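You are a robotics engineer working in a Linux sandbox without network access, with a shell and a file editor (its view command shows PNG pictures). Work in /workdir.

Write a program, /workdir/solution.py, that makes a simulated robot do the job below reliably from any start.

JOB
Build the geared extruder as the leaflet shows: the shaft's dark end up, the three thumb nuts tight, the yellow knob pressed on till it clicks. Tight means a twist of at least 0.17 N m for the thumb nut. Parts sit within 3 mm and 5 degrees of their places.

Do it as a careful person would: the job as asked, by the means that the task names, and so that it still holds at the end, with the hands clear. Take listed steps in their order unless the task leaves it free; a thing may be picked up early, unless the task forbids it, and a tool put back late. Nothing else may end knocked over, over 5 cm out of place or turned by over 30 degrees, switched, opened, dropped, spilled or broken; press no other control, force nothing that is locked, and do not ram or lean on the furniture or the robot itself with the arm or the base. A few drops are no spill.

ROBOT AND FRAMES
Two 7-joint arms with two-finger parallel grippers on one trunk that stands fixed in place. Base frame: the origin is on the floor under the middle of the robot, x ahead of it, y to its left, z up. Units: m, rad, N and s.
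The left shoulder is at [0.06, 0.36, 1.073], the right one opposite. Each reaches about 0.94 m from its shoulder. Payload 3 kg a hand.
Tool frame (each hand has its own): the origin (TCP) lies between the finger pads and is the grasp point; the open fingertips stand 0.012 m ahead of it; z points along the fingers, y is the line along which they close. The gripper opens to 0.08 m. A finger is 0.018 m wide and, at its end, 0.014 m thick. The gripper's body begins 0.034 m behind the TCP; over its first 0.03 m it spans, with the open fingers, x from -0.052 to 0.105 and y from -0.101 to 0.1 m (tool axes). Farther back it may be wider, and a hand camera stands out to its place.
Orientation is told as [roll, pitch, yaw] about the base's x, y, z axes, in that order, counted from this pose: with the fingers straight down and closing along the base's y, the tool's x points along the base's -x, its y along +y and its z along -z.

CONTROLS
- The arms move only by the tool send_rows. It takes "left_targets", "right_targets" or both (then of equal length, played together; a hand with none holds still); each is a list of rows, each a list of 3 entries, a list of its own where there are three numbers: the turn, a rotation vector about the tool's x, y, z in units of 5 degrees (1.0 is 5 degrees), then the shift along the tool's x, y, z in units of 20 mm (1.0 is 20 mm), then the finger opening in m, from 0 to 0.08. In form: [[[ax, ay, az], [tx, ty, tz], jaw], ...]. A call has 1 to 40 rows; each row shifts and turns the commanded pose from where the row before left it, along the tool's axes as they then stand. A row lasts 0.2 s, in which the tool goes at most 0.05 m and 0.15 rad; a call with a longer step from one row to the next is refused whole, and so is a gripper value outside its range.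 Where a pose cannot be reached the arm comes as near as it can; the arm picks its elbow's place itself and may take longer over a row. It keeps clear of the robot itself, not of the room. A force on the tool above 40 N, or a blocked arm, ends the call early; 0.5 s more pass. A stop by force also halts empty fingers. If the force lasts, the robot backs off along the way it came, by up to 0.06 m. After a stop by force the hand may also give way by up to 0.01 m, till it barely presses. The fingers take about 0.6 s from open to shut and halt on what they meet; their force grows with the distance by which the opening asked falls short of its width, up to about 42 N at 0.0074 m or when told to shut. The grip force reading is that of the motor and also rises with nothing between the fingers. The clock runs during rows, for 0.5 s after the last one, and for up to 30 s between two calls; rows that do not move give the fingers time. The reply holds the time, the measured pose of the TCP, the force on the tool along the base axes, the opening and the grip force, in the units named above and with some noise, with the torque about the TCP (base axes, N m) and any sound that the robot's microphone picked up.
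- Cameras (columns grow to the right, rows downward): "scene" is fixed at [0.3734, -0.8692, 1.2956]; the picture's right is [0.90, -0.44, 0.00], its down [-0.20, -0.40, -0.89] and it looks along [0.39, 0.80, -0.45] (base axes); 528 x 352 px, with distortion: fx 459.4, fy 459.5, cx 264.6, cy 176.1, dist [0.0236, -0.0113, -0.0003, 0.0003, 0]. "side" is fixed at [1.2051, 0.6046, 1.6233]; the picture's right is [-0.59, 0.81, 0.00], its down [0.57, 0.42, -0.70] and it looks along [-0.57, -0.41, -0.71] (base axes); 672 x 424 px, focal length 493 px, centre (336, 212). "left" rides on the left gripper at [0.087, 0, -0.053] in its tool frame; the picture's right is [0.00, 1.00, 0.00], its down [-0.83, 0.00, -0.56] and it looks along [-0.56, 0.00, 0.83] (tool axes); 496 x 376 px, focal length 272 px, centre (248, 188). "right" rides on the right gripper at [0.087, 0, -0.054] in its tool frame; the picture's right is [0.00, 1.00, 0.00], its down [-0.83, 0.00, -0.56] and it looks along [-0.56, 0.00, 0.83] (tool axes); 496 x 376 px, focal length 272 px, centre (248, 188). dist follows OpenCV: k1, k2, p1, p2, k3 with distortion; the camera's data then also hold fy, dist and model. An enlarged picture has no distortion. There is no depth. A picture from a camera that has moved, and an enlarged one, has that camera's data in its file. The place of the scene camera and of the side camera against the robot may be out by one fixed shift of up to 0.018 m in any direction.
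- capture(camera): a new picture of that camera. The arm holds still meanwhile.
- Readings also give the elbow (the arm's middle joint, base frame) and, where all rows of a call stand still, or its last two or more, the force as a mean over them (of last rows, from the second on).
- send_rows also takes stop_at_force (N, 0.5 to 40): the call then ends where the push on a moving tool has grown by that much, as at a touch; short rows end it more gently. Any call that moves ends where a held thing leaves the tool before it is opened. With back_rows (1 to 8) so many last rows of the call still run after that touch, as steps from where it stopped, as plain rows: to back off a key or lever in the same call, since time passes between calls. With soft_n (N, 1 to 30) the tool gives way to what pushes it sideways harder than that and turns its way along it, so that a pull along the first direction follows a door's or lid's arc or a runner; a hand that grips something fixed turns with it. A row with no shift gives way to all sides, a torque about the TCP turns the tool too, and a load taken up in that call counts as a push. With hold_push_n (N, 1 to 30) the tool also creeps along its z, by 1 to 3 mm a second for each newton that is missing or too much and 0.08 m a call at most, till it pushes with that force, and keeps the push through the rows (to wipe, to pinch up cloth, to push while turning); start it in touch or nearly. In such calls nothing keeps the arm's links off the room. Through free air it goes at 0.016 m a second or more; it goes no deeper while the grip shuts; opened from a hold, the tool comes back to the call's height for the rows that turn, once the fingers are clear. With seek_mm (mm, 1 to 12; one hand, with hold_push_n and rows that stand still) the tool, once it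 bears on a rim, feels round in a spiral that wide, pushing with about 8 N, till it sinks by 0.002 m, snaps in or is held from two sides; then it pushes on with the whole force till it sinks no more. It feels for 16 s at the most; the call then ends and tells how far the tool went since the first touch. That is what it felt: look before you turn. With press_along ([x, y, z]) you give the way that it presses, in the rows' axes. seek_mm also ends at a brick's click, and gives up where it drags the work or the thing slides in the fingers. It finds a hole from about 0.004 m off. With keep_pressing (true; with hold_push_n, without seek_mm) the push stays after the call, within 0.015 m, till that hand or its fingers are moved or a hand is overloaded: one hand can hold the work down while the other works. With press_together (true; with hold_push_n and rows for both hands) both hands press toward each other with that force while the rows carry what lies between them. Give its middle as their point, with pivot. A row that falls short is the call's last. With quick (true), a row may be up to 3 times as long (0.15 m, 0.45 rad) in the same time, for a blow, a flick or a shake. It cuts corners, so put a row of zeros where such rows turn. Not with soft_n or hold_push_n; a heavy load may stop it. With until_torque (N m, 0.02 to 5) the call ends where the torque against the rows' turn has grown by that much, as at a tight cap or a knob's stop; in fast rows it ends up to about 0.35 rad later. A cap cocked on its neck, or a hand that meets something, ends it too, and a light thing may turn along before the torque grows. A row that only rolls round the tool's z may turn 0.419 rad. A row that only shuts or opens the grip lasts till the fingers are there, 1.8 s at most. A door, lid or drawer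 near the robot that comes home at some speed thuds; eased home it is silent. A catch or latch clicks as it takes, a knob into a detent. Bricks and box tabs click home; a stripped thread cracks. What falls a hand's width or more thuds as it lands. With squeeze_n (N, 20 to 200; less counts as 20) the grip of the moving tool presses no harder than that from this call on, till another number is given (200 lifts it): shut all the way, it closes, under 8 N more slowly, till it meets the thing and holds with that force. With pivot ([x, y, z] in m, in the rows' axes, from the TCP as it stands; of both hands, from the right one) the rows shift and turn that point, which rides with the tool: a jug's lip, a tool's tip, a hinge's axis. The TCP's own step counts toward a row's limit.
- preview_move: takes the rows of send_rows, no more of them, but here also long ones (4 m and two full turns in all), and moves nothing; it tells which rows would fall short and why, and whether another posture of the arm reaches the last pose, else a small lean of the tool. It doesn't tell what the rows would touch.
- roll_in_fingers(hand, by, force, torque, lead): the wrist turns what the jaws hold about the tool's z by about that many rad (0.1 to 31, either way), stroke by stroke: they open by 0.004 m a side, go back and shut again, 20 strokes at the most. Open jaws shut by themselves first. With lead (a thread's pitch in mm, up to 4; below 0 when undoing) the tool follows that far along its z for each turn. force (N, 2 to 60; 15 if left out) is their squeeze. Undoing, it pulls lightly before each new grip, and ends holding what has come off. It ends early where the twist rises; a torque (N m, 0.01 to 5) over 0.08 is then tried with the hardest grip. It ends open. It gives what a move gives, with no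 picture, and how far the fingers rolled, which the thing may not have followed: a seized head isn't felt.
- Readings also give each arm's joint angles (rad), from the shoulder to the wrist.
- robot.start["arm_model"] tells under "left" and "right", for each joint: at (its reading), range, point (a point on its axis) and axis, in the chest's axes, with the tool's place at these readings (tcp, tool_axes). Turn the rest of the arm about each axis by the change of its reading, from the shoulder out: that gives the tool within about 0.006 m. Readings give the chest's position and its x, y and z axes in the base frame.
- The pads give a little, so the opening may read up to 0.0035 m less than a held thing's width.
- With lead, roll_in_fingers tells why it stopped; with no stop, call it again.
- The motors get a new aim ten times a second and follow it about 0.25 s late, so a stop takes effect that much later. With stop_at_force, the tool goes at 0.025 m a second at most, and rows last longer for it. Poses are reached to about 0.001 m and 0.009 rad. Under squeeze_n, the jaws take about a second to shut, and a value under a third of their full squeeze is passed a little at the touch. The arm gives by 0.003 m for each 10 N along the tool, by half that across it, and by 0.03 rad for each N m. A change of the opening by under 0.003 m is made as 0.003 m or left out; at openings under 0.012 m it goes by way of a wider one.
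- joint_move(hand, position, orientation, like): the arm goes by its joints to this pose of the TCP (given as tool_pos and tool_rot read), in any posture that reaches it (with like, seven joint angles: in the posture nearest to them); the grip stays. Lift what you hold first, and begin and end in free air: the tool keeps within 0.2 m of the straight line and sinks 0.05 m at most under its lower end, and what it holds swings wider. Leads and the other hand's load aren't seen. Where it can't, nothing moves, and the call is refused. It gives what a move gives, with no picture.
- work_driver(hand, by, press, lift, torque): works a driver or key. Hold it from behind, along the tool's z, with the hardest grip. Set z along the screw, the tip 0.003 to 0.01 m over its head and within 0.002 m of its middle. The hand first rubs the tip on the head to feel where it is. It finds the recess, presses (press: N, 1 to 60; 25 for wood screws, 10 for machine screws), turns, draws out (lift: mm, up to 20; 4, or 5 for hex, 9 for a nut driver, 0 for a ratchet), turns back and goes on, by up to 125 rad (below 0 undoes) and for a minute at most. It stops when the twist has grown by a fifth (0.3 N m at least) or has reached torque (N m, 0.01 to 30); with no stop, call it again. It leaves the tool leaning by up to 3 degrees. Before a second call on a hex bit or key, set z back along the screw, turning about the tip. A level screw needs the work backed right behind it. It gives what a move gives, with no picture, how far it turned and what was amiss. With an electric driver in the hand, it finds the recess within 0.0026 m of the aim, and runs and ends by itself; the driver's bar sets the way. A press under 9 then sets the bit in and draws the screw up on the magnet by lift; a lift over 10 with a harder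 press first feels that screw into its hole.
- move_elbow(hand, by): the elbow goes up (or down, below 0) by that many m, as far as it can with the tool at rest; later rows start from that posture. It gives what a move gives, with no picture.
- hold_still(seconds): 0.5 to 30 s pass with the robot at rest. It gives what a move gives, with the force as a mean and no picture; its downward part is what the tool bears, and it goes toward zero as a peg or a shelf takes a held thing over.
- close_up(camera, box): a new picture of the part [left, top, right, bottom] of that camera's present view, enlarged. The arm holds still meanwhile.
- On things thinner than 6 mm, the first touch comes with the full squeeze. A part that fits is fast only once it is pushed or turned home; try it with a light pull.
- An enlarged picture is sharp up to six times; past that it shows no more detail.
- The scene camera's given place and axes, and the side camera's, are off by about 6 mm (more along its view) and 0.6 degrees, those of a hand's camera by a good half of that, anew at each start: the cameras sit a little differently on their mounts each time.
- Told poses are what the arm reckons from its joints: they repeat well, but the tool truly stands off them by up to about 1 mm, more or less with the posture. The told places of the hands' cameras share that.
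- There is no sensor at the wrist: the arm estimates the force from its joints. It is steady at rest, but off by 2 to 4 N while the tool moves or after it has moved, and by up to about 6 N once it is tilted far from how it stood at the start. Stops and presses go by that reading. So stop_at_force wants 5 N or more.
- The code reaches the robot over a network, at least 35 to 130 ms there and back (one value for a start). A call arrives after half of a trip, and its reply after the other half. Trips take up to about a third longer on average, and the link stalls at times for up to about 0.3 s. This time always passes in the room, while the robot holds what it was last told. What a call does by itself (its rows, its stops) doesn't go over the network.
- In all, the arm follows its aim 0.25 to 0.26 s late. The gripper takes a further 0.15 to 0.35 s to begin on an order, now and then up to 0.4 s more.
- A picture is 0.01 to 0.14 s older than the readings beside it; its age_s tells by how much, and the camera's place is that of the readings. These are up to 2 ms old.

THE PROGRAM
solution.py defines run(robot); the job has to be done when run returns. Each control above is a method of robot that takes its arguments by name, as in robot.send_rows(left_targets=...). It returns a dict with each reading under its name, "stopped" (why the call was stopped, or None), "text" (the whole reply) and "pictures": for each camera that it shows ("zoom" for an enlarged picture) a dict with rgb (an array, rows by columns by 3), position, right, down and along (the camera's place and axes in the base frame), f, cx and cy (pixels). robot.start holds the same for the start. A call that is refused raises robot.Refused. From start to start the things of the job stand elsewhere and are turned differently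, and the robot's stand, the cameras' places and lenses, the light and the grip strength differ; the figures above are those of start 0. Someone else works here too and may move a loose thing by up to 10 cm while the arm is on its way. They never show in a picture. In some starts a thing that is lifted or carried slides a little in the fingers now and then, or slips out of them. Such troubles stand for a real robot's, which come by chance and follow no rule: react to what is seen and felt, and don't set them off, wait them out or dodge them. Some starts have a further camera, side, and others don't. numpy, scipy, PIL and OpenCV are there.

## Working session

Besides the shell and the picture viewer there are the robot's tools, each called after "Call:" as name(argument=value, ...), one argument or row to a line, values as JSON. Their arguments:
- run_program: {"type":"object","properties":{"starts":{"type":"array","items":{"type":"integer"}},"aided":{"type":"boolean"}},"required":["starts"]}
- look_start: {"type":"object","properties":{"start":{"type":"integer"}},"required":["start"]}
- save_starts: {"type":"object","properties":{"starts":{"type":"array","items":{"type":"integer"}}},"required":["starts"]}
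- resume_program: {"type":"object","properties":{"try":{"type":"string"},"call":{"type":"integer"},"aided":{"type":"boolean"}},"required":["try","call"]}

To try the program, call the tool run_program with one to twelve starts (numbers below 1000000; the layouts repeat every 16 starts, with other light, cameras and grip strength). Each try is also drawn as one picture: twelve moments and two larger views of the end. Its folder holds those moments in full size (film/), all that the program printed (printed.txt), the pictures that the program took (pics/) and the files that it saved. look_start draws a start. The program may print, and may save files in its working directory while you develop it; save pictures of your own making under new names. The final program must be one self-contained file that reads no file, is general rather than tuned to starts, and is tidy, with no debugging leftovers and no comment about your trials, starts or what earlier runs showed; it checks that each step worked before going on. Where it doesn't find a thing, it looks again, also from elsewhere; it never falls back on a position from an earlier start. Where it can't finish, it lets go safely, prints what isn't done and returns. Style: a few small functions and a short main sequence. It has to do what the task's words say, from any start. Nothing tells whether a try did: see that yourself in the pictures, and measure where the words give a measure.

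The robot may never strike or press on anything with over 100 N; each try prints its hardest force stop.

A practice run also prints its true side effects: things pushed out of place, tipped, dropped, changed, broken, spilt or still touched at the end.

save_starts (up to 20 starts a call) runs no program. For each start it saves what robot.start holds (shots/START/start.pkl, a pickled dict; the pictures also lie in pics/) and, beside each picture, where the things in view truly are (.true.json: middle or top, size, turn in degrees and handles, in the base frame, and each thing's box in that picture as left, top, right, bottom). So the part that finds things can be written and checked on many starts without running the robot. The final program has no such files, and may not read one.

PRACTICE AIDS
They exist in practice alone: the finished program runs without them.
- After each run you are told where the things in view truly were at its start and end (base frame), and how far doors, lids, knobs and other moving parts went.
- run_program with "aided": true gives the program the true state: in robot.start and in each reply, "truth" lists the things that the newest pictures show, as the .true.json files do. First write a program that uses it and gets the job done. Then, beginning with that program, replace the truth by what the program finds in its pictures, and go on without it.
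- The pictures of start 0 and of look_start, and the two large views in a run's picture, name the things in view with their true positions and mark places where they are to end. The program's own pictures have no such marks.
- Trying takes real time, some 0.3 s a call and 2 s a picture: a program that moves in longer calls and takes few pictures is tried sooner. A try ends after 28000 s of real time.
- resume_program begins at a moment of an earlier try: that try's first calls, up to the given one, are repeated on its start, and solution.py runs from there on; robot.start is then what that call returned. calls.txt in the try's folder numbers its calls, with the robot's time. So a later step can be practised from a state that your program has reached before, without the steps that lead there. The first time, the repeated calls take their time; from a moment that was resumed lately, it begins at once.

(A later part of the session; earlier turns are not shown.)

```bash
cd /workdir; sed -n 620,1180p sol_new.py
```

```text
GAP, LEAST_GAP, LEAFLET = 1.8 * MM, .7 * MM, .16
PITCHES = np.radians([0, 180] + [sign * a for a in (4, 8, 12, 16, 22, 29, 36, 44, 52, *range(62, 175, 11)) for sign in (1, -1)])
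DEPTHS = (1.5, 2.7, 3.4, 4.2, 5.3, 7, 8.3, 9.5, 11, 13, 15, 18, 25)
FLIP = pose(turn=np.pi * X)
Grasp = namedtuple("Grasp", "cost tool width")
Plan = namedtuple("Plan", "cost arm grasp start goal")


def raised(T, height):
    return pose(height * Z) @ T


def turned(T, angle, about):
    return pose(about, angle * Z) @ pose(-about) @ T


def tilt_of(T):
    return np.arccos(np.clip(T[..., 2, 2], -1, 1))


def crowding(gap, least=LEAST_GAP):
    return np.where(gap > least, (2 * MM / np.maximum(gap, LEAST_GAP)) ** 2 + 10 * np.maximum(LEAST_GAP - gap, 0) / MM, np.inf)


def grip_top(grip):
    return pose(np.array([grip.x, grip.y, grip.top]) * MM, np.radians(grip.heading) * Z)


@cache
def grasps_of(kind, grip, pitch):
    """Tool poses in the part's frame that hold this grip at this pitch, the best first."""
    top, lean = grip_top(grip), pose(turn=pitch * Y) @ FINGERS_DOWN @ pose(-FINGERTIP * Z)
    shifts = product(np.arange(-7.5, 8, 2.5), [0], 9 * abs(np.sin(pitch)) - np.array(DEPTHS))
    tools = top @ np.array([pose(np.array(shift) * MM) for shift in shifts]) @ lean
    line = apply(top, -np.arange(.125, grip.top - grip.bottom, .25)[:, None] * Z * MM)
    found = []
    for tool, gap in zip(tools, hand_clearance(tools, grip.width * MM + 2 * GAP, kind.cloud)):
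        across, _, along = apply(inv(tool), line).T / MM
        held = (abs(across) < 8.5) & (along > -5) & (along < 12.4)
        if held.sum() >= 11 and along[held].min() < 10:
            cover = (18 / held.sum()) ** 2 + (2 / (12.4 - along[held].min())) ** 2 + (across[held].mean() / 7) ** 2
            lever = norm(apply(inv(tool), kind.shape.middle)[:2]) / .02
            found.append(Grasp(float(cover + crowding(gap) / 2 + lever), tool, grip.width * MM))
    return sorted(found, key=lambda grasp: grasp.cost)


def alike(kind, T):
    """All poses that the part's symmetry makes the same as this one."""
    poses = T @ kind.spins
    return np.vstack([poses, poses @ pose(kind.height * Z) @ FLIP]) if kind.reversible else poses


class Room:
    """The obstacles round a place."""

    def __init__(self, board, things, near, shunned):
        points = np.vstack([apply(board, JIG_CLOUD), *[apply(t.T, t.kind.cloud) for t in things]])
        distance = norm(points[:, :2] - near[:2], axis=1)
        self.board, self.shunned = board, shunned
        self.points = points[(distance < .06) | (distance < .2) & (np.arange(len(points)) % 3 == 0)]

    def clearance(self, tools, jaw, enough=.008):
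        local = inv(self.board) @ tools
        x, y, z = (local[:, :3, :3] @ hand_corners(jaw).T + local[:, :3, 3:]).transpose(1, 0, 2)
        height = z - TABLE_TOP * MM
        leaflet = np.where(height < .32, LEAFLET + .4 * height - y, 1)
        return np.minimum(hand_clearance(tools, jaw, self.points, enough), np.min([height, leaflet, .65 - abs(x)], (0, 2)))

    def way_out(self, tool, jaw):
        return self.clearance(np.array([raised(tool, h) for h in np.arange(0, .085, .004)]), jaw).min()

    def cheapest(self, tools, jaw, costs, limit, least=LEAST_GAP):
        """Total cost and index of the best tool pose that is clear, also on the way up."""
        costs = costs + sum(6 * (norm((tools - T)[:, :3] * (1, 1, 1, 20), axis=(1, 2)) < .6) for T in self.shunned)
        order = np.argsort(costs)
        best, choice = limit, None
        for k in np.array_split(order, len(order) // 12 + 1):
            k = k[costs[k] < best]
            total = costs[k] + crowding(self.clearance(tools[k], jaw), least) if len(k) else []
            for j in np.argsort(total):
                if total[j] < best and self.way_out(tools[k[j]], jaw) > least:
                    best, choice = total[j], k[j]
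        return best, choice


def effort(arm, tools, lean=.6, twist=0):
    """Cost of each tool pose for this arm."""
    costs = ((np.pi - tilt_of(tools)) / lean) ** 2 + (tools[:, 2, 1] / .15) ** 2
    fair = (tools[:, 2, 2] < -.45) & (abs(tools[:, 2, 1]) < .45)
    if fair.any():
        twisted = tools[fair]
        twisted[:, :3, :3] = pose(turn=twist * Z)[:3, :3] @ twisted[:, :3, :3]
        costs[fair] += arm.strain(np.array([tools[fair], raised(tools[fair], .1), twisted])).max(0)
    return np.where(fair, costs, np.inf)


def best_plan(arms, kind, starts, here, goals, goal_costs, there, twist=0, gap=LEAST_GAP):
    """The cheapest arm and grasp that take a part from one of the starts to one of the goals, or None."""
    def efforts(arm, tool):
        return effort(arm, starts @ tool, .75), goal_costs + effort(arm, goals @ tool, .55, twist)

    ways = []
    for grip, pitch, arm in product(kind.grips, PITCHES, arms):
        picks, places = efforts(arm, grip_top(grip) @ pose(turn=pitch * Y) @ FINGERS_DOWN @ pose(-.01 * Z))
        ways.append((picks.min() + places.min(), arm, grip, pitch))
    best = Plan(LAST_RESORT, None, None, None, None)
    for least, arm, grip, pitch in sorted(ways, key=lambda way: way[0]):
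        for grasp in grasps_of(kind, grip, pitch) if least < best.cost else ():
            jaw, spare = grasp.width + 2 * GAP, best.cost - grasp.cost
            if least >= spare:
                break
            picks, places = efforts(arm, grasp.tool)
            pick_cost, start = here.cheapest(starts @ grasp.tool, jaw, picks, spare - places.min(), max(gap, 0))
            if start is not None:
                place_cost, goal = there.cheapest(goals @ grasp.tool, jaw, places, spare - pick_cost, gap)
                if goal is not None:
                    best = Plan(grasp.cost + pick_cost + place_cost, arm, grasp, starts[start], goals[goal])
    return best if best.arm else None


# ---- The bench: what stands where, and moves above it ----

HEADROOM = .085
CUBE = np.array(list(product((-1, 1), repeat=3)))
COARSE = (4, 4, 3, 3, 2, 2, 1, 1, 1, .5, .5, .5, .25, .25, .25, .12, .12)
FINE = COARSE[5:]
LEANS = np.array([pose(turn=a * Z) @ pose(turn=p * Y) @ FINGERS_DOWN
                  for a, p in product(np.radians(range(0, 360, 15)), np.radians(range(-20, 56, 5)))])
JOLTS = [pose(side * .8 * MM * axis) for axis in (X, Y, Z) for side in (1, -1)]
Hold = namedtuple("Hold", "arm thing offset width")


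class Thing:
    def __init__(self, kind, T):
        self.kind, self.T, self.seat, self.failures = kind, T, None, 0

    @property
    def middle(self):
        return apply(self.T, self.kind.shape.middle)

    def extent(self, margin):
        return (apply(self.T, self.kind.cloud[::7])[:, None] + margin * CUBE).reshape(-1, 3)


@cache
def fingers(jaw):
    return shape_of(*[box(*(spans * [[1], [side], [1]] / MM).ravel())
                      for spans in hand_boxes(jaw)[:len(FINGER) + 1] for side in (1, -1)], spacing=50)


def lookouts(arm, target, distance):
    """Reachable tool poses whose camera faces the target."""
    tools = LEANS.copy()
    cameras = tools @ arm.mount
    tools[:, :3, 3] = target - distance * cameras[:, :3, 2] - cameras[:, :3, 3]
    return tools[arm.strain(tools) < LAST_RESORT]


class Bench:
    def __init__(self, robot):
        self.arms = [Arm(robot, "left"), Arm(robot, "right")]
        self.arm, self.base, self.heading, self.hold = None, None, None, None
        self.things, self.decoys, self.shunned, self.surveys = [], [], [], 0

    @property
    def board(self):
        return self.base.T if self.heading is None else pose(self.base.T[:3, 3], self.heading)

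    @property
    def clicks(self):
        return sum(arm.clicks for arm in self.arms)

    def missing(self, kind):
        return kind.count - sum(t.kind is kind for t in self.things)

    def mounted(self, kind):
        return next(t for t in self.things if t.kind is kind and t.seat)

    def standing(self, without=None):
        return [t for t in [self.base, *self.things] if t is not without and not (self.hold and t is self.hold.thing)]

    def room(self, near, without=None):
        return Room(self.board, self.standing(without), near, self.shunned)

    def neighbours(self, thing):
        shapes = [(t.kind.shape, t.T) for t in self.standing(thing)] + [(shape, self.board) for shape in FIXTURES]
        return [(shape, T) for shape, T in shapes
                if norm(apply(T, shape.middle) - thing.middle) < 1.5 * shape.radius + thing.kind.shape.radius]

    def move_base(self, T):
        for thing in self.things:
            if thing.seat:
                thing.T = T @ inv(self.base.T) @ thing.T
        self.base.T = T

    def aloft(self, arm, tool, extra=0):
        """The tool pose raised until hand and load pass over the work."""
        points, floor = apply(tool, hand_corners(arm.jaw)), self.base.T[2, 3] + HEADROOM if self.base else .9
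        if self.hold and self.hold.arm is arm:
            points = np.vstack([points, apply(tool @ self.hold.offset, self.hold.thing.kind.cloud)])
            tops = [apply(t.T, t.kind.cloud)[:, 2].max() for t in self.standing(self.base) if not t.seat]
            low = max([self.base.T[2, 3] - .025, *tops]) + .018
            floor = np.interp(norm((points - self.base.middle)[:, :2], axis=1), (.12, .19), (max(low, floor), low))
        return raised(tool, max(0, (floor + extra - points[:, 2]).max()))

    def fly(self, arm, goal, jaw=None):
        step, pace = (.02, 1) if self.hold else (.06, 3)
        way = [self.aloft(arm, T) for T in [arm.aim, *arm.path(self.aloft(arm, arm.aim), self.aloft(arm, goal), step)]]
        rise, drop = (arm.path(A, B, min(step, .04)) if norm(A - B) > .005 else [] for A, B in ((arm.aim, way[0]), (way[-1], goal)))
        rows = arm.rows(rise + way[:1], pace)
        arm.jaw = jaw or arm.jaw
        stopped = arm.send(rows + arm.rows(way[1:] + way[-1:] * bool(drop) + drop + [goal] * 3, pace), quick=pace > 1)
        if stopped:
            raise Trouble(stopped)

    def park(self, arm):
        rest = arm.posed([.62, .55 * arm.side, 1.02], -Z, np.clip(arm.posture(arm.tool).spin, -2.4, .8))
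        for _ in range(4):
            if arm.is_twisted:
                self.fly(arm, self.aloft(arm, arm.aim, .08))
                arm.untwist(rest)
            if arm.side * arm.tool[1, 3] > .5 and arm.tool[0, 3] < .65:
                return
            self.fly(arm, rest)
        raise Trouble("the %s arm does not get out of the way" % arm.name)

    def travel(self, arm, goal, jaw=None):
        """Go to a pose over the work, with the other arm out of the way."""
        for other in self.arms:
            if other is not arm or arm.is_twisted:
                self.park(other)
        self.arm = arm
        self.fly(arm, goal, jaw)

    def view(self, arm, points):
        picture = arm.picture(points)
        view = View(picture, camera_pose(picture) @ arm.trim)
        view.tool = camera_pose(picture) @ inv(arm.mount)
        view.blockers = [(fingers(arm.width), view.tool)]
        if self.hold:
            view.blockers.append((self.hold.thing.kind.shape, view.tool @ self.hold.offset))
        return view

    def look(self, arm, goal, points, jaw=None):
        """Two views of the points: one from the side and one from the goal, where the hand stays."""
        high = self.aloft(arm, goal)
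        step = .42 * norm((high @ arm.mount)[:3, 3] - points.mean(0)) * unit(goal[:3, 1] * (1, 1, 0))
        aside = min(pose(step) @ high, pose(-step) @ high, key=lambda T: min(arm.strain(T), 3) + norm((T - arm.aim)[:3, 3]))
        views = []
        for tool in (aside, goal):
            self.travel(arm, tool, jaw)
            views.append(self.view(arm, points))
        return views

    def measure(self, thing, views, spread, reach=(0, 0, 0), guesses=None, blurs=FINE):
        """Pose and score of a thing near where it is believed to be."""
        def best(starts, blurs):
            return max((fit(views, shape, T, spread, blurs, others, thing.T[:3, 3]) for T in starts), key=lambda found: found[1])

        shape, others = thing.kind.shape, self.neighbours(thing) if thing is not self.base else ()
        guesses = [T @ phase for T in guesses or [thing.T] for phase in thing.kind.phases]
        T, score = best([T for _, T in ranked(views, shape, guesses, reach, max(.6 * MM, reach[0] / 12), others)[:3]], blurs)
        if score < .6:
            T, score = best([T] + [jolt @ T for jolt in JOLTS], FINE[-5:])
        return T, score

    def base_sights(self, arm):
        tools = lookouts(arm, self.base.middle, .2)
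        tools = tools[(self.room(self.base.middle).clearance(tools, .08, .03) > .025) & ((tools @ arm.mount)[:, 2, 2] < -.7)]
        chosen = [tools[np.argmin(arm.posture(tools).spin)]]
        while len(chosen) < 12:
            apart = np.min([norm((tools - T)[:, :3, 0], axis=1) + 2 * norm((tools - T)[:, :3, 2], axis=1) for T in chosen], 0)
            chosen.append(tools[np.argmax(apart - .2 * arm.strain(tools))])
        chosen[:5] = sorted(chosen[:5], key=lambda T: arm.posture(T).spin, reverse=bool(arm.posture(arm.tool).spin > -.8))
        for tool in chosen:
            self.travel(arm, tool)
            view = self.view(arm, self.base.extent(.01))
            T, score = self.measure(self.base, [view], (.006, .03), (.024, .024, 0), blurs=COARSE)
            if score > .5:
                yield view.T, inv(view.T) @ T

    def calibrate(self, arm):
        """Correct the hand camera's mounting so that views from all sides agree on the base."""
        sights = list(islice(self.base_sights(arm), 5))
        if len(sights) < 3:
            raise Trouble("the %s camera does not make out the base" % arm.name)

        def misses(x):
            seen = [camera @ pose(x[:3], x[3:6]) @ base for camera, base in sights]
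            mean = nudged(self.base.T, x[6:])
            return np.concatenate([np.r_[(T - mean)[:3, 3] / .0005, turn_of(T @ inv(mean)) / .002] for T in seen]
                                  + [x[:3] / .003, x[3:6] / .006])

        x = least_squares(misses, np.zeros(12), x_scale=MM, loss="soft_l1").x
        arm.trim = arm.trim @ pose(x[:3], x[3:6])
        self.move_base(nudged(self.base.T, x[6:]))


# ---- Finding parts ----

STATIONS = np.arange(-.455, .46, .13)
CELL, CHANCE, SURE = 1.5 * MM, .35, .74
Sighting = namedtuple("Sighting", "weight score T")


def overhead(bench, x, y, z, arm=None):
    arm = arm or bench.arms[int(y <= 0)]
    bench.travel(arm, arm.within_reach(pose((x, y, z), .14 * Y) @ FINGERS_DOWN, .708), .08)
    return arm


def patch(x0, x1, y, width):
    return np.array(list(product((x0, x1), (y - width / 2, y + width / 2), (.75,))))


def level(x0, x1, y0, y1, z):
    return np.stack(np.broadcast_arrays(*np.meshgrid(np.arange(x0, x1, CELL / MM), np.arange(y0, y1, CELL / MM)), z), -1) * MM


def find_base(bench):
    for y in (-.05, .05, -.2, .2):
        view = bench.view(overhead(bench, .71, y, 1.04), patch(.68, .92, y, .46))
        guesses = [pose((.8, y, .8), a * Z) for a in np.radians(range(-120, -59, 6))]
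        starts = ranked([view], BASE.shape, guesses, (.1, .2, 0), 3 * MM)[:3]
        T, score = max((fit([view], BASE.shape, T, (.006, .006, .01, .01, .01, .1), COARSE) for _, T in starts),
                       key=lambda found: found[1])
        if score > .5:
            return Thing(BASE, T)
    raise Trouble("the extruder base is not in sight")


def scan(bench):
    """Pictures along the whole bench, taken from other places than last time."""
    views = []
    x, aside = ((.71, 0), (.74, .045), (.68, -.045))[bench.surveys % 3]
    for y in sorted(STATIONS + bench.base.T[1, 3] + aside, key=lambda y: (y < 0, -abs(y))):
        arm = overhead(bench, x, y, 1.04)
        views += [bench.view(arm, patch(x0, x1, y, .3)) for x0, x1 in ((.6, .8), (.76, .97))]
    bench.surveys += 1
    return views


def spots_of(kind, views, floor):
    """Places on the floor grid with corners in this part's colour, the likeliest first."""
    clue = seen = 0
    for view in views:
        uv = view.project(floor + 4 * MM * Z).astype(np.float32)
        flat = cv2.remap(view.log, uv, None, cv2.INTER_LINEAR, borderMode=cv2.BORDER_REPLICATE)
        slope = (cv2.Sobel(flat, -1, 1, 0) + 1j * cv2.Sobel(flat, -1, 0, 1)) / 8
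        energy = (abs(slope) ** 2).sum(2)
        soft = energy + .06 ** 2
        corner = gaussian_filter(energy / soft, 3) - abs(gaussian_filter((slope ** 2).sum(2) / soft, 3))
        clue, seen = clue + corner * view.holds(uv, 8) * np.sqrt(kind.likeness(flat)), seen + view.holds(uv, 8)
    clue = gaussian_filter(clue * (seen > 1) / np.maximum(seen, 1), kind.shape.radius / 3 / CELL)
    peaks = (clue == maximum_filter(clue, 11)) & (clue > 0)
    return floor[peaks][np.argsort(-clue[peaks])]


def sighting(bench, views, kind, T, blurs, lean=.15, bonus=1):
    """A fitted pose, weighed by its outline, its colour and whether a part can lie there."""
    others = bench.neighbours(Thing(kind, T))
    T, score = fit(views, kind.shape, T, (.003, .003, .003, lean, lean, .1), blurs, others)
    cloud = apply(inv(bench.board) @ T, kind.cloud)
    sunk = max(depth_in(BOARD[1][None], cloud).max(), TABLE_TOP * MM - cloud[:, 2].min(), cloud[:, 1].max() - LEAFLET)
    colours = np.vstack([v.colours(kind.shape, T) for v in views])
    likeness = kind.likeness(colours.mean(0)) if len(colours) else 0
    score *= np.clip(2.5 - sunk / .0025, 0, 1) * min(1, likeness / .2)
    length = np.mean([v.outline(kind.shape, T, others)[3].sum() for v in views])
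    return Sighting(bonus * (score - CHANCE) * length * likeness ** .5, score, T)


def likeliest(sightings):
    return max(sightings, key=lambda s: (s.score > CHANCE, s.weight))


def best_fit(bench, views, kind, guesses, reach):
    blurs = [blur for blur in COARSE if .5 <= blur <= max(1, kind.shape.radius / .011)]
    rough = ranked(views[:3], kind.rough, guesses, (reach, reach, .0105), max(reach / 12, kind.shape.radius / 25))
    rough = [T for _, T in rough[:10]] + [T for _, T in rough[10:] if tilt_of(T) < .1][:1]
    phased = [ranked(views[:3], kind.shape, T @ kind.phases, (.002, .002, .002), .6 * MM)[0] for T in rough]
    guesses = [T for _, T in sorted(phased, key=lambda found: -found[0])]
    upright = [sighting(bench, views, kind, T, blurs, .001, 1.15) for T in [T for T in guesses if tilt_of(T) < .1][:1]]
    return likeliest(upright + [sighting(bench, views, kind, T, blurs) for T in guesses[:4]])


def locate(bench, views, kind, spot, reach):
    guesses = pose(spot) @ kind.attitudes
    upright = best_fit(bench, views, kind, guesses[abs(guesses[:, 2, 2]) > .99], reach)
    return upright if upright.score > SURE else likeliest([upright, best_fit(bench, views, kind, guesses, reach)])


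def hunt(bench, views, kind, spot, reach):
    """Search by colour through all attitudes, for a part that lies askew among others."""
    tinted = [view.tinted(kind.likeness) for view in views[:3]]
    rough = ranked(tinted, kind.rough, pose(spot) @ kind.tumbles, (reach, reach, .0105), max(MM, kind.shape.radius / 16))
    wobbles = [pose(kind.shape.middle, turn) @ pose(-kind.shape.middle) for turn in grid((.13, .13, .13), .13)]
    guesses = [ranked(views[:3], kind.rough, T @ wobbles, (.006, .006, .006), 1.5 * MM)[0][1] for _, T in rough[:25]]
    return best_fit(bench, views, kind, guesses, .003)


def seek(*where):
    found = locate(*where)
    return found if found.score > .6 else likeliest([found, hunt(*where)])


def end_darkness(view, T):
    facing = unit(apply(inv(T), view.T[:3, 3]) * (1, 1, 0))
    uv = view.project(apply(T, (np.outer((49, 51, 56.5, 58.5), Z) + 3.9 * facing) * MM))
    u, v = np.rint(uv).astype(int).T
    return view.log[v, u].sum(1) @ (1, 1, -1, -1) if view.holds(uv).all() else 0


def right_way_round(views, kind, T):
    """The shaft and the cover have the same outline either way up: the dark end and the pocket tell."""
    both = T, T @ pose(kind.height * Z) @ FLIP
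    if kind is SHAFT:
        return max(both, key=lambda T: sum(end_darkness(view, T) for view in views))
    if kind is COVER:
        return max(both, key=lambda T: ranked(views, COVER_HUB, [T], (.001, .001, .001), .5 * MM)[0][0])
    return T


def examine(bench, thing, views):
    spot = np.r_[thing.middle[:2], max(apply(thing.T, thing.kind.cloud)[:, 2].min(), bench.base.T[2, 3] + BOARD_TOP * MM)]
    found = seek(bench, views, thing.kind, spot, .009)
    for jolt in [*JOLTS, *JOLTS] if found.score < SURE else ():
        found = likeliest([found, sighting(bench, views, thing.kind, jolt @ found.T, (.25, .25, .25, .25, .5))])
    return found._replace(T=right_way_round(views, thing.kind, found.T))


def views_round(bench, thing):
    x, y, _ = thing.middle
    arm, x = bench.arms[int(y <= 0)], min(x, .76)
    stands = [(x - .1, y - .07), (x, y), (x - .1, y + .07)]
    return [bench.view(overhead(bench, *stand, max(bench.base.T[2, 3] + .12, thing.middle[2] + .13), arm), thing.extent(.016))
            for stand in stands[::1 if arm.tool[1, 3] < y else -1]]


def clashes(bench, thing):
    """Whether the thing would share its place with a fixture, a known part or a look-alike."""
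    core = .3 * thing.middle + .7 * apply(thing.T, thing.kind.cloud)
    solids = [(np.array([planes for _, planes in JIG]), bench.board)]
    solids += [(t.kind.shape.planes, t.T) for t in bench.standing(thing) if t.kind not in (BASE, COVER)]
    inside = np.any([depth_in(planes, apply(inv(T), core)).max(0) > 0 for planes, T in solids], 0)
    return inside.mean() > .6 or any(norm(thing.middle - point) < .01 for point in bench.decoys)


def inspect(bench, thing):
    """Look at a part from three sides. Afterwards it is among the bench's things only if it is there."""
    bench.things, thing.seat = [t for t in bench.things if t is not thing], None
    for _ in range(3):
        before, views = thing.middle, views_round(bench, thing)
        found = examine(bench, thing, views)
        thing.T = found.T
        if found.score < CHANCE or norm(thing.middle - before) < .006:
            break
    if found.score > .54 and found.weight > 12 and not clashes(bench, thing):
        bench.things.append(thing)
    return thing in bench.things


def is_taken(bench, point):
    return any(norm((apply(t.T, t.kind.cloud) - point)[:, :2], axis=1).min() < .006 for t in bench.standing())


def sightings(bench, kind, views, spots, rounds, search):
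    for _ in range(rounds):
        found = []
        for spot in spots:
            near = sorted((v for v in views if v.holds(v.project(spot), 10)), key=lambda v: norm(v.project(spot) - v.centre))[:4]
            if near:
                found.append(search(bench, near, kind, spot, kind.shape.radius))
            if len(found) == kind.count + 5 or sum(s.score > SURE - .04 and tilt_of(s.T) < .2 for s in found) == bench.missing(kind):
                break
        yield from sorted(found, key=lambda s: -s.weight)


def in_the_open(bench, kind, views):
    """Sightings on the free board and table."""
    spots, doubtful = spots_of(kind, views, apply(bench.board, level(-520, 520, -200, 152, BOARD_TOP))), []
    for s in sightings(bench, kind, views, (spot for spot in spots if not is_taken(bench, spot)), 5, locate):
        if is_taken(bench, apply(s.T, kind.shape.middle)):
            continue
        if s.score > .45:
            yield s
        elif s.score > .28:
            doubtful.append(s)
    yield from sorted(doubtful, key=lambda s: -s.score)[:5]


def among_others(bench, kind):
    """Sightings on, behind and under the assembly and the larger loose parts."""
    for host in [t for t in bench.standing() if t.kind in (BASE, GEAR, IDLER, COVER) and not t.seat]:
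        views, corners = views_round(bench, host), apply(inv(bench.board), host.extent(.012)) / MM
        (x0, y0, z0), (x1, y1, z1) = corners.min(0), corners.max(0)
        floors = [spots_of(kind, views, apply(bench.board, level(x0, x1, y0, y1, z)))
                  for z in (BOARD_TOP, *np.arange(z0 + 26, z1, 19))]
        spots = (spot for spot in chain(*zip_longest(*floors)) if spot is not None)
        yield from (s for s in sightings(bench, kind, views, spots, 3 if host is bench.base else 1, seek) if s.score > .42)


def survey(bench):
    """Find all parts that are not accounted for."""
    views = scan(bench)
    for search, kind in product((partial(in_the_open, views=views), among_others), KINDS):
        for s in search(bench, kind) if bench.missing(kind) else ():
            thing = Thing(kind, s.T)
            if not clashes(bench, thing) and inspect(bench, thing) and not bench.missing(kind):
                break


# ---- The steps of the leaflet and their plans ----

# at: where the part's foot ends; entry: height of the post's tip or the pocket's mouth; drops: heights over the seat at which it
# may be let go; host: the part that carries it; straddle: finger opening to press it with; tight: height where a press fit begins
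Seat = namedtuple("Seat", "kind at entry drops host straddle tight", defaults=(None, None, None))
STEPS = [Seat(BEARING, (0, 0, -6), 0, (4.2,), None, 0),
         Seat(SHAFT, (0, 0, -6), 1, (0,)),
         Seat(GEAR, (0, 0, 1), SHAFT_TOP, (0, 3, 6), SHAFT),
         Seat(PINION, (-35, 0, 1), 21, (0, 2, 4)),
         Seat(ROLLER, (0, 0, 17), SHAFT_TOP, (0, 3, 6, 10), SHAFT),
         Seat(SLEEVE, (0, 0, 28), SHAFT_TOP, (0, 3, 6), SHAFT),
         Seat(SPACER, (-62, 0, 0), POST_TOP, (0, 3, 6)),
         Seat(IDLER, (24, 0, 0), POST_TOP, (0, 3, 6)),
         Seat(BEARING, (19.7, 0, 18.4), 27.9, (7.7,), IDLER, 9.5),
         Seat(COVER, (0, 0, 36.6), POST_TOP, (0, 2, 4)),
         Seat(BEARING, (0, 0, 39.6), SHAFT_TOP, (8.5,), SHAFT, 10.5, 54.8),
         *[Seat(NUT, (*at, 45.6), POST_TOP, (6,)) for at in POSTS],
         Seat(KNOB, (0, 0, 48.5), SHAFT_TOP, (0,), SHAFT, 0, 51.5)]
THREAD_PITCH, FIRST_TURN, LOBE = MM, np.radians(-55), np.radians(30)
NUT_SQUEEZE = 34
RUB = np.c_[np.tile(ring(10), (2, 1)), np.zeros(20)] * np.interp(range(20), (1, 4, 15, 18), (0, 1.4 * MM, 1.4 * MM, 0))[:, None]
POKES = np.array([pose(turn=pitch * Y + roll * X) @ FINGERS_DOWN @ pose((8 * MM * np.clip(pitch / .1, -1, 1), 0, -FINGERTIP))
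                  for pitch, roll in product(np.radians((0, 2, -2, 4, -4, 7, -7, 10, -10)), np.radians((0, 1.5, -1.5, 3, -3)))])


def nearest(poses, T):
    return poses[np.argmin(norm((poses - T)[:, :3, :3], axis=(1, 2)))]


def heading_of(T):
    return np.arctan2(T[1, 0], T[0, 0])


def sideways(v):
    return v * (1, 1, 0)


def seat_pose(bench, seat):
    """Where a part belongs; the pinion is turned so that it meshes with the gear."""
    spin = 0
    if seat.kind is PINION:
        gear = heading_of(inv(bench.base.T) @ bench.mounted(GEAR).T)
        spin = ((np.pi - gear) * len(GEAR.spins) - np.pi) / len(PINION.spins)
    return bench.base.T @ pose(np.array(seat.at) * MM, spin * Z)


def seat_goals(bench, seat):
    """The poses in which a part may be let go at its seat, their costs, and the turn that follows."""
    homes = seat_pose(bench, seat) @ seat.kind.spins
```

```bash
cd /workdir; sed -n 1180,1740p sol_new.py
```

```text
    homes = seat_pose(bench, seat) @ seat.kind.spins
    foot, tips = homes[0, :3, 3], (0, .035, .07) if seat.kind is BEARING and not seat.tight else (0,)
    goals = np.vstack([pose(foot + h * MM * Z, -tip * Y) @ pose(-foot) @ homes for h in seat.drops for tip in tips])
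    costs = [drop ** 2 + 70 * tip for drop in np.linspace(0, 1.4, len(seat.drops)) for tip in tips]
    return goals, np.repeat(costs, len(homes)), FIRST_TURN if seat.kind is NUT else 0


def plan_move(bench, thing, T, gap, goals, costs, twist=0):
    here, there = (bench.room(apply(P, thing.kind.shape.middle), thing) for P in (T, goals[0]))
    return best_plan(bench.arms, thing.kind, alike(thing.kind, T), here, goals, costs, there, twist, gap)


def free_spot(bench, thing):
    """An empty place on the table in front of the board."""
    spots = apply(bench.board, np.array([(x, -152, TABLE_TOP) for x in range(-200, 201, 10)]) * MM)
    taken = np.vstack([*(apply(t.T, t.kind.cloud) for t in bench.standing(thing)), *bench.decoys])
    space = norm(spots[:, None, :2] - taken[:, :2], axis=2).min(1)
    return spots[np.argmax(np.minimum(space, .06 + thing.kind.shape.radius) - .05 * abs(spots[:, 1] - thing.middle[1]))]


def plan_to_table(bench, thing, spot, gap):
    """Stand a part up at the spot, or lay it there so that it can be stood up next."""
    kind = thing.kind
    top = thing.T[:3, 2] * (np.sign(thing.T[2, 2]) if kind.reversible else 1)
    tilt, headings = np.arccos(np.clip(top[2], -1, 1)), {grip.heading for grip in kind.grips[:len(kind.spins)]}
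    leans = {share * kind.tipping: 9 * share ** 2 for share in (.8, .55, .3, 0) if share == 0 or tilt > .3}
    if tilt > 2.1:
        leans.update({lean: 8 + 3 * lean for lean in (1.35, 1.6, 1.72, 1.84)})
    elif tilt > .5 and unit(top[:2])[0] > -.8:
        leans[tilt] = 10
    goals, costs = [], []
    for (lean, cost), side, heading in product(leans.items(), (1, -1), headings):
        poses = pose(spot) @ rotations(24) @ kind.resting(pose(turn=side * lean * Y) @ pose(turn=-np.radians(heading) * Z))
        if cost > 8:
            cost = cost + 8 * (1 + unit(poses[:, :2, 2])[:, 0])
        elif len(kind.spins) == 1:
            cost = cost + 1 - poses[:, :3, 0] @ bench.base.T[:3, 0]
        goals += list(poses)
        costs += list(cost + np.zeros(24))
    return plan_move(bench, thing, thing.T, gap, np.array(goals), np.array(costs))


def plan_to_fetch(bench, thing, spot):
    """Take a part just as it lies and bring it to the spot, its top toward the robot."""
    points = apply(thing.T, thing.kind.shape.points)
    foot = pose(np.r_[thing.middle[:2], points[:, 2].min()])
    points = apply(inv(foot), points) / MM
    radius, height = norm(points[:, :2], axis=1).max(), points[:, 2].max()
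    lump = Kind("lump", (0, 0, 0), tube(radius, 0, height), grips=[(0, 0, 0, .7 * height, 2 * radius, 0)])
    here, goals, there = bench.room(thing.middle, thing), pose(spot) @ lump.spins, bench.room(spot, thing)
    plan = best_plan(bench.arms, lump, foot @ lump.spins, here, goals, 0, there)
    if plan:
        inside = inv(plan.start) @ thing.T
        plan = best_plan(bench.arms, lump, plan.start[None], here, goals, 4 * (1 + (goals @ inside)[:, 0, 2]), there) or plan
        return plan._replace(grasp=plan.grasp._replace(tool=inv(inside) @ plan.grasp.tool), start=thing.T, goal=plan.goal @ inside)


def choose_plan(bench, thing, seat):
    """A plan, and whether it leads straight to the seat or only to a better start on the table."""
    spot, goals = free_spot(bench, thing), seat_goals(bench, seat)
    for gap in (LEAST_GAP, .1 * MM, -.6 * MM):
        direct = plan_move(bench, thing, thing.T, gap, *goals)
        if direct and direct.cost < 7:
            return direct, True
        later = plan_move(bench, thing, pose(spot, bench.base.T[:3, :3]), gap, *goals)
        first = later and (plan_to_table(bench, thing, spot, gap) or not direct and plan_to_fetch(bench, thing, spot))
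        if first and not (direct and direct.cost < later.cost + first.cost / 2 + 2):
            return first, False
        if direct:
            return direct, True
    raise Trouble("no way to take it")


def best_goal(bench, goals, costs, twist=0, like=None):
    """The goal that the held part is brought to most easily, or None."""
    arm, _, offset, width = bench.hold
    tools = goals @ inv(offset)
    costs = costs + effort(arm, tools, .55, twist) + (0 if like is None else 4 * norm((tools - like)[:, :3, :3], axis=(1, 2)))
    k = bench.room(goals[0, :3, 3]).cheapest(tools, width + 2 * GAP, costs, 2 * LAST_RESORT, -.8 * MM)[1]
    return None if k is None else goals[k]


# ---- Picking, carrying and sliding on ----

def height_over(arm, goal):
    return (arm.tool - goal)[2, 3]


def glide(arm, goal, careful=(0,), lean=np.zeros(3), force=8):
    """Sink to the goal until something is touched, slowly near the careful heights."""
    poses, left = [], max(1e-6, (arm.aim - goal)[2, 3])
    while left > 0:
        left -= MM if any(-3 * MM < left - h < 5 * MM for h in careful) else 4 * MM
        poses.append(pose((Z + lean) * max(left, 0)) @ goal)
    stopped = arm.send(arm.rows(poses), stop_at_force=force)
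    if not stopped and norm((arm.tool - goal)[:2, 3]) > 4 * MM:
        raise Trouble("the arm does not get there")
    return stopped


def line_up(arm, goal, height, lean=np.zeros(3)):
    """Settle right over the mouth of a seat."""
    for left in height + MM * np.arange(7, 1, -1):
        T = pose((Z + lean) * left) @ goal
        if glide(arm, T, ()) or norm((arm.tool - T)[:2, 3]) < .25 * MM:
            break


def rise(arm, height, force=20):
    return arm.move(raised(arm.aim, height), step=.004, stop_at_force=force)


def is_held(bench):
    return bench.hold.arm.width > bench.hold.width - .0045


def check_grip(bench):
    if not is_held(bench):
        raise Trouble("it is not in the fingers")


def above(tool, jaw, room):
    heights = np.arange(.04, .13, .015)
    clear = room.clearance(np.array([raised(tool, h) for h in heights]), jaw) > .004
    return raised(tool, max(heights[1:][~clear[:-1]], default=heights[0]))


def size_up(bench, thing, plan):
    """Bring the open hand over a part and return the plan with the part's pose as it is seen from there."""
    wide, room = min(.08, plan.grasp.width + .04), bench.room(thing.middle, thing)
    views = bench.look(plan.arm, above(plan.start @ plan.grasp.tool, wide, room), thing.extent(.008), wide)
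    T, score = bench.measure(thing, views, (.002, .002, .001, .02, .02, .1), (.006, .006, 0))
    if score < .27:
        raise Trouble("it is not where it was")
    thing.T, thing.seat = T, None
    return plan._replace(start=nearest(alike(thing.kind, T), plan.start))


def pick(bench, thing, plan):
    arm, grasp, room = plan.arm, plan.grasp, bench.room(thing.middle, thing)
    tool = plan.start @ grasp.tool
    jaws = np.minimum(.08, grasp.width + 2 * GAP + np.arange(4) * 2 * MM)
    arm.jaw = float(max(jaws, key=lambda jaw: min(room.way_out(tool, jaw), 2 * MM) + jaw / 100))
    bench.shunned.append(tool)
    arm.move(raised(tool, max(.03, height_over(arm, tool) - .01)))
    glide(arm, tool)
    if height_over(arm, tool) > 2.5 * MM:
        raise Trouble("the fingers cannot get round it")
    miss = apply(inv(arm.tool), tool[:3, 3]) * (1, 0, 1)
    arm.grip(0, squeeze_n=200)
    bench.hold = Hold(arm, thing, pose(miss) @ inv(grasp.tool), np.clip(arm.width + .0035, .0075, grasp.width))
    rise(arm, .02, 25)
    check_grip(bench)
    bench.shunned.pop()


def check_hold(bench):
    """Measure how the part sits in the fingers."""
    arm, thing, offset, _ = bench.hold
    check_grip(bench)
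    thing.T = arm.tool @ offset
    view = bench.view(arm, thing.extent(.008))
    thing.T, lean = view.tool @ offset, .003 if thing.kind.reversible or thing.kind is NUT else .015
    slides = [raised(thing.T, h * MM) for h in (-7, -4, -1, 1)]
    T, score = bench.measure(thing, [view], (.0004, .0004, .0004, lean, lean, .1), (.0015,) * 3, slides)
    if score < .4:
        slips = [view.tool @ pose((x, 0, z), 40 * swing * Y) @ offset for x, z, swing in grid((.01, .012, .008), .002)]
        slipped, evidence = bench.measure(thing, [view], (.002, .03), guesses=slips)
        apart = norm(apply(slipped, thing.kind.cloud) - apply(T, thing.kind.cloud), axis=1).mean()
        if evidence > max(.35, 1.4 * score) and apart > .0025:
            T, score = slipped, evidence
    if score > .2:
        thing.T, bench.hold = T, bench.hold._replace(offset=inv(view.tool) @ T)


def release(bench, opening=2 * GAP):
    arm, thing, offset, width = bench.hold
    thing.T, bench.hold = arm.tool @ offset, None
    arm.grip(width + opening)
    rise(arm, .03, 15)


def set_down(bench, goal):
    arm, _, offset, _ = bench.hold
    bench.travel(arm, raised(goal, .025) @ inv(offset))
    glide(arm, raised(goal, -.0005) @ inv(offset))
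    check_grip(bench)
    release(bench, .012)


def track_base(bench, views):
    """Follow the base, which may shift under the work, and align the views on it."""
    base = bench.base.T
    fixed = [t for t in bench.things if t.seat and t.kind in (IDLER, COVER)]
    whole = joined([(t.kind.shape, inv(base) @ t.T) for t in [bench.base, *fixed]])
    others = [(t.kind.shape, t.T) for t in bench.standing(bench.base) if t not in fixed and norm(t.middle - bench.base.middle) < .09]
    searches = (((.005, .005, 0), [0], (.002, .002, .0004, .004, .004, .02), FINE),
                ((.03, .03, .0035), range(-12, 13, 3), (.003, .03), COARSE[4:]))
    for reach, turns, spread, blurs in searches:
        guesses = [base @ pose(turn=np.radians(a) * Z) for a in turns]
        start = ranked(views, whole, guesses, reach, max(.6 * MM, reach[0] / 18), others)[0][1]
        poses, scores = zip(*(fit([view], whole, start, spread, blurs, others) for view in views))
        if np.mean(scores) > .42:
            break
    else:
        raise Trouble("the base is not where it was")
    for view, T in zip(views, poses):
        view.shift(poses[-1] @ inv(T))
    bench.move_base(poses[-1])
    for thing in fixed:
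        thing.T = fit(views, thing.kind.shape, thing.T, (.0003, .0003, .0001, .002, .002, .01), FINE[3:], bench.neighbours(thing))[0]


def look_at_base(bench, arm, tool, jaw=None):
    views = bench.look(arm, bench.aloft(arm, tool), bench.base.extent(.004), jaw)
    track_base(bench, views)
    return views


def offset_of(bench, host, point):
    """How far a mounted part has carried this point of the base's frame to the side."""
    nominal = apply(inv(pose(np.array(host.seat.at) * MM)), np.array(point) * MM)
    return sideways(apply(host.T, nominal) - apply(bench.base.T, np.array(point) * MM))


def lean_of(bench, seat, views):
    """The slant of the shaft or pin that a part goes on."""
    if not seat.host:
        return np.zeros(3)
    host = bench.mounted(seat.host)
    T, score = bench.measure(host, views, (.0002, .03) if seat.host is SHAFT else (.0005, .01))
    if score < .3:
        raise Trouble("the %s is not in its place" % host.kind.name)
    host.T = T
    return offset_of(bench, host, (*seat.at[:2], seat.entry)) / (seat.entry * MM)


def feel_round(arm, depths, axis, wobble):
    """Spiral under light pressure until the part sinks."""
    centre, turns = arm.aim, np.sqrt(np.arange(1, 29) / 3.5)
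    spiral = np.c_[.9 * MM * turns * np.cos(2 * np.pi * turns), .9 * MM * turns * np.sin(2 * np.pi * turns),
                   wobble * np.sin(np.arange(28))]
    arm.press(9)
    for stretch, depth in zip(np.split(spiral, 7), depths):
        if arm.tool[2, 3] < depth:
            return True
        arm.press(6, [pose((x, y, (arm.aim - centre)[2, 3])) @ turned(centre, angle, axis) for x, y, angle in stretch])
    if arm.tool[2, 3] > depths[-1]:
        arm.move(raised(centre, height_over(arm, centre) + .3 * MM))
        return False
    return True


def slide_down(bench, goal, entry, lean):
    """Whether the part has gone on to its seat."""
    arm, thing, offset, _ = bench.hold
    tool, slack = goal @ inv(offset), 3.5 * MM if thing.kind is NUT else np.clip(.55 * entry, .8 * MM, 2 * MM)
    wobble = {PINION: .25, IDLER: .02, COVER: .02}.get(thing.kind, 0)
    line_up(arm, tool, entry, lean)
    for _ in range(4):
        glide(arm, raised(tool, -.4 * MM), (0, entry), lean)
        check_grip(bench)
        depths = np.maximum(arm.tool[2, 3] - 3 * MM, tool[2, 3] + slack * np.array([.6, .6, 1, 1, 1, 1, 1]))
        if arm.tool[2, 3] > depths[0] and not feel_round(arm, depths, goal[:3, 3], wobble) or height_over(arm, tool) < slack:
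            break
        tool = pose(-(Z + lean) * height_over(arm, tool)) @ arm.tool
    return height_over(arm, tool) < max(slack, entry - 5 * MM)


def insert(bench, goal, seat):
    arm = bench.hold.arm
    for _ in range(3):
        views = look_at_base(bench, arm, goal @ inv(bench.hold.offset))
        lean = lean_of(bench, seat, views)
        check_hold(bench)
        goal = best_goal(bench, *seat_goals(bench, seat), like=arm.aim)
        if goal is None:
            raise Trouble("it has turned in the fingers")
        height = (inv(bench.base.T) @ goal)[2, 3]
        rest = seat.tight * MM if seat.tight else height
        target = pose((rest - height) * Z + lean * rest) @ goal
        bench.travel(arm, bench.aloft(arm, target @ inv(bench.hold.offset)))
        if slide_down(bench, target, seat.entry * MM - rest, lean) or seat.entry == 0:
            return
        if rise(arm, .02, 15) and is_held(bench):
            return
    raise Trouble("it does not slide on")


def fasten(bench, seat):
    """Start a nut on its thread or press a tight part in, then let go."""
    arm, _, offset, _ = bench.hold
    axis = (arm.tool @ offset)[:3, 3]
    if seat.kind is NUT:
        arm.press(4, [turned(arm.tool, a, axis) for a in np.linspace(0, FIRST_TURN, 12)])
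    if seat.tight:
        centre = seat_pose(bench, seat)[:3, 3] + offset_of(bench, bench.mounted(COVER), seat.at)
        arm.move(pose(sideways(centre - axis) * (seat.kind is BEARING)) @ arm.tool)
        arm.shove(27, 9 * MM if seat.kind is BEARING else 0)
    release(bench)


# ---- Checking, pressing and tightening ----

def misfit(bench, thing, seat):
    """How far a part stands beside its seat and above it, and its tilt."""
    T = inv(bench.base.T) @ thing.T
    T = T @ pose(thing.kind.height * Z) @ FLIP if thing.kind.reversible and T[2, 2] < 0 else T
    off = T[:3, 3] - np.array(seat.at) * MM
    turn = abs(heading_of(T)) if len(thing.kind.spins) == 1 else 0
    return norm(off[:2]), off[2], max(tilt_of(T), turn)


def is_started(bench, thing, seat):
    beside, proud, tilt = misfit(bench, thing, seat)
    room = (seat.entry - seat.at[2] + 2.5) * MM if seat.straddle is not None or seat.kind is NUT else 2.4 * MM
    return beside < 3.5 * MM and -2.4 * MM < proud < room and tilt < (.6 if seat.tight else .25)


def look_at_seat(bench, thing, seat):
    """Check that the part is on its seat and return how proud it stands."""
    arm, home = bench.arm, seat_pose(bench, seat)
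    if not seat.kind.reversible and len(seat.kind.spins) > 1:
        home = home @ pose(turn=heading_of(inv(home) @ thing.T) * Z)
    believed, thing.T, thing.seat = inv(home) @ thing.T, home, seat
    views = look_at_base(bench, arm, pose(home[:3, 3], arm.aim[:3, :3]), .07)
    guesses = [thing.T @ believed] + [raised(thing.T, h * MM) for h in np.arange(0, seat.entry - seat.at[2] + 2, 3)]
    thing.T, score = bench.measure(thing, views, (.001, .001, .003, .05, .05, .1), (.003, .003, .0015), guesses)
    if score < .45 or not is_started(bench, thing, seat):
        raise Trouble("it is not in its place")
    return misfit(bench, thing, seat)[1]


def plan_push(bench, thing, seat):
    top = raised(seat_pose(bench, seat), thing.kind.height)
    tools = (top @ rotations(48)[:, None] @ POKES).reshape(-1, 4, 4)
    room, rolled = bench.room(top[:3, 3], thing), (tools[:, 2, 1] / .03) ** 2
    options = [(*room.cheapest(raised(tools, 2.5 * MM), seat.straddle * MM, effort(arm, tools, .15) + rolled, 60, .2 * MM), arm)
               for arm in bench.arms]
    _, k, arm = min(options, key=lambda option: option[0])
    if k is None:
        raise Trouble("no way to press it")
    return arm, inv(bench.base.T) @ tools[k]


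def push_home(bench, thing, seat, force):
    """Press a part down with the fingertips, rubbing it level first."""
    arm, local = plan_push(bench, thing, seat)
    views = look_at_base(bench, arm, bench.base.T @ local, .07)
    thing.T = bench.measure(thing, views, (.001, .03))[0]
    host = bench.mounted(IDLER if seat.host is IDLER else COVER) if seat.host else None
    tool = pose(offset_of(bench, host, seat.at) if host else np.zeros(3)) @ bench.base.T @ local
    astray = thing.middle - apply(tool @ inv(local), np.array(seat.at) * MM + thing.kind.shape.middle)
    arm.grip(seat.straddle * MM, squeeze_n=20)
    landing, tip = pose(astray - .5 * MM * Z) @ tool, max(0, (seat.entry - seat.at[2]) * MM - thing.kind.height - astray[2])
    line_up(arm, landing, tip + MM)
    glide(arm, landing, (0, tip))
    rub = [arm.braced(pose(swing - share * sideways(astray)) @ arm.aim, 11 * share)
           for swing, share in zip(RUB, [.3, .6] + [1] * len(RUB))]
    arm.press(12, [arm.aim] * 2 + rub)
    arm.shove(force, height_over(arm, tool) / 2)
    arm.move(raised(arm.aim, .04), step=.008)


def widest_stroke(bench, thing, seat):
    """Arm, grasp, first angle and span of the longest free turn on a nut."""
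    home, room, best = seat_pose(bench, seat), bench.room(thing.middle, thing), (-np.inf,)
    for pitch, arm in product(PITCHES[abs(PITCHES) < .55], bench.arms):
        deep = [g for g in grasps_of(NUT, NUT.grips[0], pitch) if apply(g.tool, FINGERTIP * Z)[2] < 7 * MM]
        for grasp in deep[:14]:
            tools = home @ rotations(36) @ grasp.tool
            free = arm.strain(tools) < .6
            if free.any():
                free[free] = room.clearance(tools[free], grasp.width + 8 * MM) > 1.5 * MM
            for last in range(36):
                steps = min(np.argmin(np.r_[np.roll(free, -last), False]) - 1, 23)
                merit = steps - grasp.cost - (pitch / .25) ** 2
                if merit > best[0]:
                    best = merit, arm, grasp, (last + steps) * LOBE / 3, steps * LOBE / 3
    return best[1:]


def stroke(arm, first, axis, angle, jaw):
    """Grip the nut, turn it, open and turn back."""
    sweep = [turned(first, a, axis) for a in np.linspace(0, -angle, int(angle / .28) + 2)]
    arm.aim = pose(.7 * (arm.tool - arm.aim)[:3, 3]) @ arm.aim
    centring = arm.rows(sweep[:1], 3)
    for arm.jaw, before, poses in ((0., centring, sweep[1:]), (jaw, [], sweep[-2::-1])):
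        stopped = arm.send(before + [STILL + [arm.jaw]] + arm.rows(poses, 3), quick=True, squeeze_n=NUT_SQUEEZE, steer=False)
        if not arm.jaw and arm.width < NUT.grips[0].width * MM - .0055:
            raise Trouble("the fingers missed the nut")
        if stopped and arm.jaw:
            arm.move(first)


def screw_down(bench, thing, seat):
    """Turn a nut until it is seen to stand still under two more strokes: the fingers slip only well above the twist asked for."""
    arm, grasp, start, span = widest_stroke(bench, thing, seat)
    jaw, seen = grasp.width + .008, []
    look_at_base(bench, arm, seat_pose(bench, seat) @ pose(turn=start * Z) @ grasp.tool, jaw)
    for _ in range(30):
        home = seat_pose(bench, seat)
        thing.T[:2, 3] = home[:2, 3]
        thing.T, score = bench.measure(thing, [bench.view(arm, thing.extent(.008))], (.0004, .0004, .002, .01, .01, .2), (0, 0, .003))
        proud, turn = (thing.T - home)[2, 3], (start - heading_of(inv(home) @ thing.T)) % LOBE
        if score < .3:
            raise Trouble("the nut is not on its post")
        seen.append((turn * 2 * np.pi / LOBE, proud))
        turns, rises = np.diff(seen[-3:], axis=0).T
        if len(seen) > 2 and np.cos(turns).min() > .3 and rises.sum() > -.5 * MM:
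            return rise(arm, .03)
        first, angle = home @ pose(turn=(start - turn) * Z) @ grasp.tool, max(LOBE, (span - turn) // LOBE * LOBE)
        if glide(arm, first) and height_over(arm, first) > 3 * MM:
            raise Trouble("the fingers cannot get round the nut")
        for _ in range(int(np.clip(proud / THREAD_PITCH * 2 * np.pi / angle, 1, 4)) - 1):
            stroke(arm, first, home[:3, 3], angle, jaw)
        stroke(arm, first, home[:3, 3], max(1.5 * LOBE, angle - LOBE / 2), jaw)
        track_base(bench, [bench.view(arm, bench.base.extent(.004))])
    raise Trouble("the nut turns without getting tight")


def finish(bench, thing, seat, clicks):
    """Tighten or press a started part and check that it is home."""
    proud = look_at_seat(bench, thing, seat)
    if seat.kind is NUT:
        screw_down(bench, thing, seat)
        proud = look_at_seat(bench, thing, seat)
    for force in (28, 33, 37, 37) if seat.straddle is not None else ():
        if proud > 1.25 * MM or seat.kind is KNOB and bench.clicks == clicks:
            push_home(bench, thing, seat, force)
            proud = look_at_seat(bench, thing, seat)
    if proud > 2.4 * MM:
        raise Trouble("it stands %.0f mm proud" % (proud / MM))
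    if seat.kind is KNOB and bench.clicks == clicks:
        raise Trouble("it has not clicked")


# ---- Whole steps, and recovery ----

def bring(bench, thing, seat):
    """Get a loose part on to its seat, by way of the table where no single grasp will do."""
    for _ in range(6):
        plan, direct = choose_plan(bench, thing, seat)
        expected, plan = plan.start, size_up(bench, thing, plan)
        if norm((plan.start - expected)[:3, 2]) > .12:
            continue
        pick(bench, thing, plan)
        if direct:
            insert(bench, plan.goal, seat)
            return fasten(bench, seat)
        set_down(bench, plan.goal)
        if tilt_of(plan.goal) > .1 and not inspect(bench, thing):
            break
    raise Trouble("it does not come to stand upright")


def put_aside(bench):
    arm, thing, offset, _ = bench.hold
    spot, held = pose(free_spot(bench, thing)), thing.kind.resting(arm.tool @ offset)
    goals = np.vstack([spot @ rotations(24) @ T for T in (thing.kind.resting(np.eye(4)), held)])
    goal = best_goal(bench, goals, np.repeat((0, 10), 24), like=arm.aim)
    set_down(bench, spot @ held if goal is None else goal)


def let_go(bench):
    """Empty the hand gently, or note where its load has fallen."""
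    if bench.hold and is_held(bench):
        with suppress(Trouble):
            put_aside(bench)
    if bench.hold:
        arm, thing, offset, _ = bench.hold
        drop = bench.base.T[2, 3] + BOARD_TOP * MM - apply(arm.tool @ offset, thing.kind.cloud)[:, 2].min()
        if is_held(bench):
            arm.move(raised(arm.aim, drop - .01), step=.004, stop_at_force=8)
            release(bench)
        else:
            thing.T, bench.hold = raised(arm.tool @ offset, drop if drop < -.03 else 0), None
    for arm in bench.arms:
        if arm.jaw < arm.width - .002:
            arm.grip(arm.width + .006)


def find_again(bench, thing):
    """Look for a part after a mishap; one that keeps failing in the same place is taken for a look-alike."""
    thing.seat, before = None, thing.middle
    with suppress(Trouble):
        track_base(bench, views_round(bench, bench.base))
    unmoved = inspect(bench, thing) and norm(thing.middle - before) < .003
    thing.failures = thing.failures + 1 if unmoved else 0
    if thing.failures > 2:
        bench.things.remove(thing)
        bench.decoys.append(thing.middle)


def next_part(bench, seat):
    for _ in range(3):
        if bench.missing(seat.kind):
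            survey(bench)
        loose = [t for t in bench.things if t.kind is seat.kind and not t.seat]
        if loose:
            return min(loose, key=lambda t: norm(t.middle - seat_pose(bench, seat)[:3, 3]))
        bench.decoys.clear()


def mount(bench, seat, tries=8):
    """Do one step of the leaflet, starting over from what is seen whenever something goes wrong."""
    thing, clicks = None, bench.clicks
    for _ in range(tries):
        try:
            let_go(bench)
            if thing in bench.things:
                find_again(bench, thing)
            thing = next_part(bench, seat)
            if not thing:
                break
            if not is_started(bench, thing, seat):
                bring(bench, thing, seat)
            return finish(bench, thing, seat, clicks)
        except Trouble as trouble:
            print("The %s: %s." % (seat.kind.name, trouble))
    raise Trouble("the %s %s" % (seat.kind.name, "could not be mounted" if thing else "is not in sight"))


def get_ready(bench, tries=3):
    """Find the base, calibrate both hand cameras on it and find the parts."""
    for _ in range(tries):
        try:
            bench.base = find_base(bench)
            for arm in bench.arms[::-1]:
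                bench.calibrate(arm)
            bench.heading = bench.base.T[:3, :3]
            return survey(bench)
        except Trouble as trouble:
            print("Looking round: %s." % trouble)
    raise Trouble("the kit could not be made out")


# ---- Main sequence ----

def stand_back(bench):
    with suppress(Trouble):
        let_go(bench)
    for arm in bench.arms:
        with suppress(Trouble):
            bench.park(arm)


def run(robot):
    bench, left = Bench(robot), list(STEPS)
    try:
        get_ready(bench)
        while left:
            mount(bench, left[0])
            left.pop(0)
        print("The extruder is built.")
    except Exception as trouble:
        print("Stopped: %s. Not done: %s." % (trouble, ", ".join(seat.kind.name for seat in left)))
    stand_back(bench)
```

```bash
cd /workdir; cp sol_new.py solution.py; cp sol_new.py sol_045.py; cp -r dev dev_bak_045; python3 -c "import solution; print('ok')"
```

```text
ok
```

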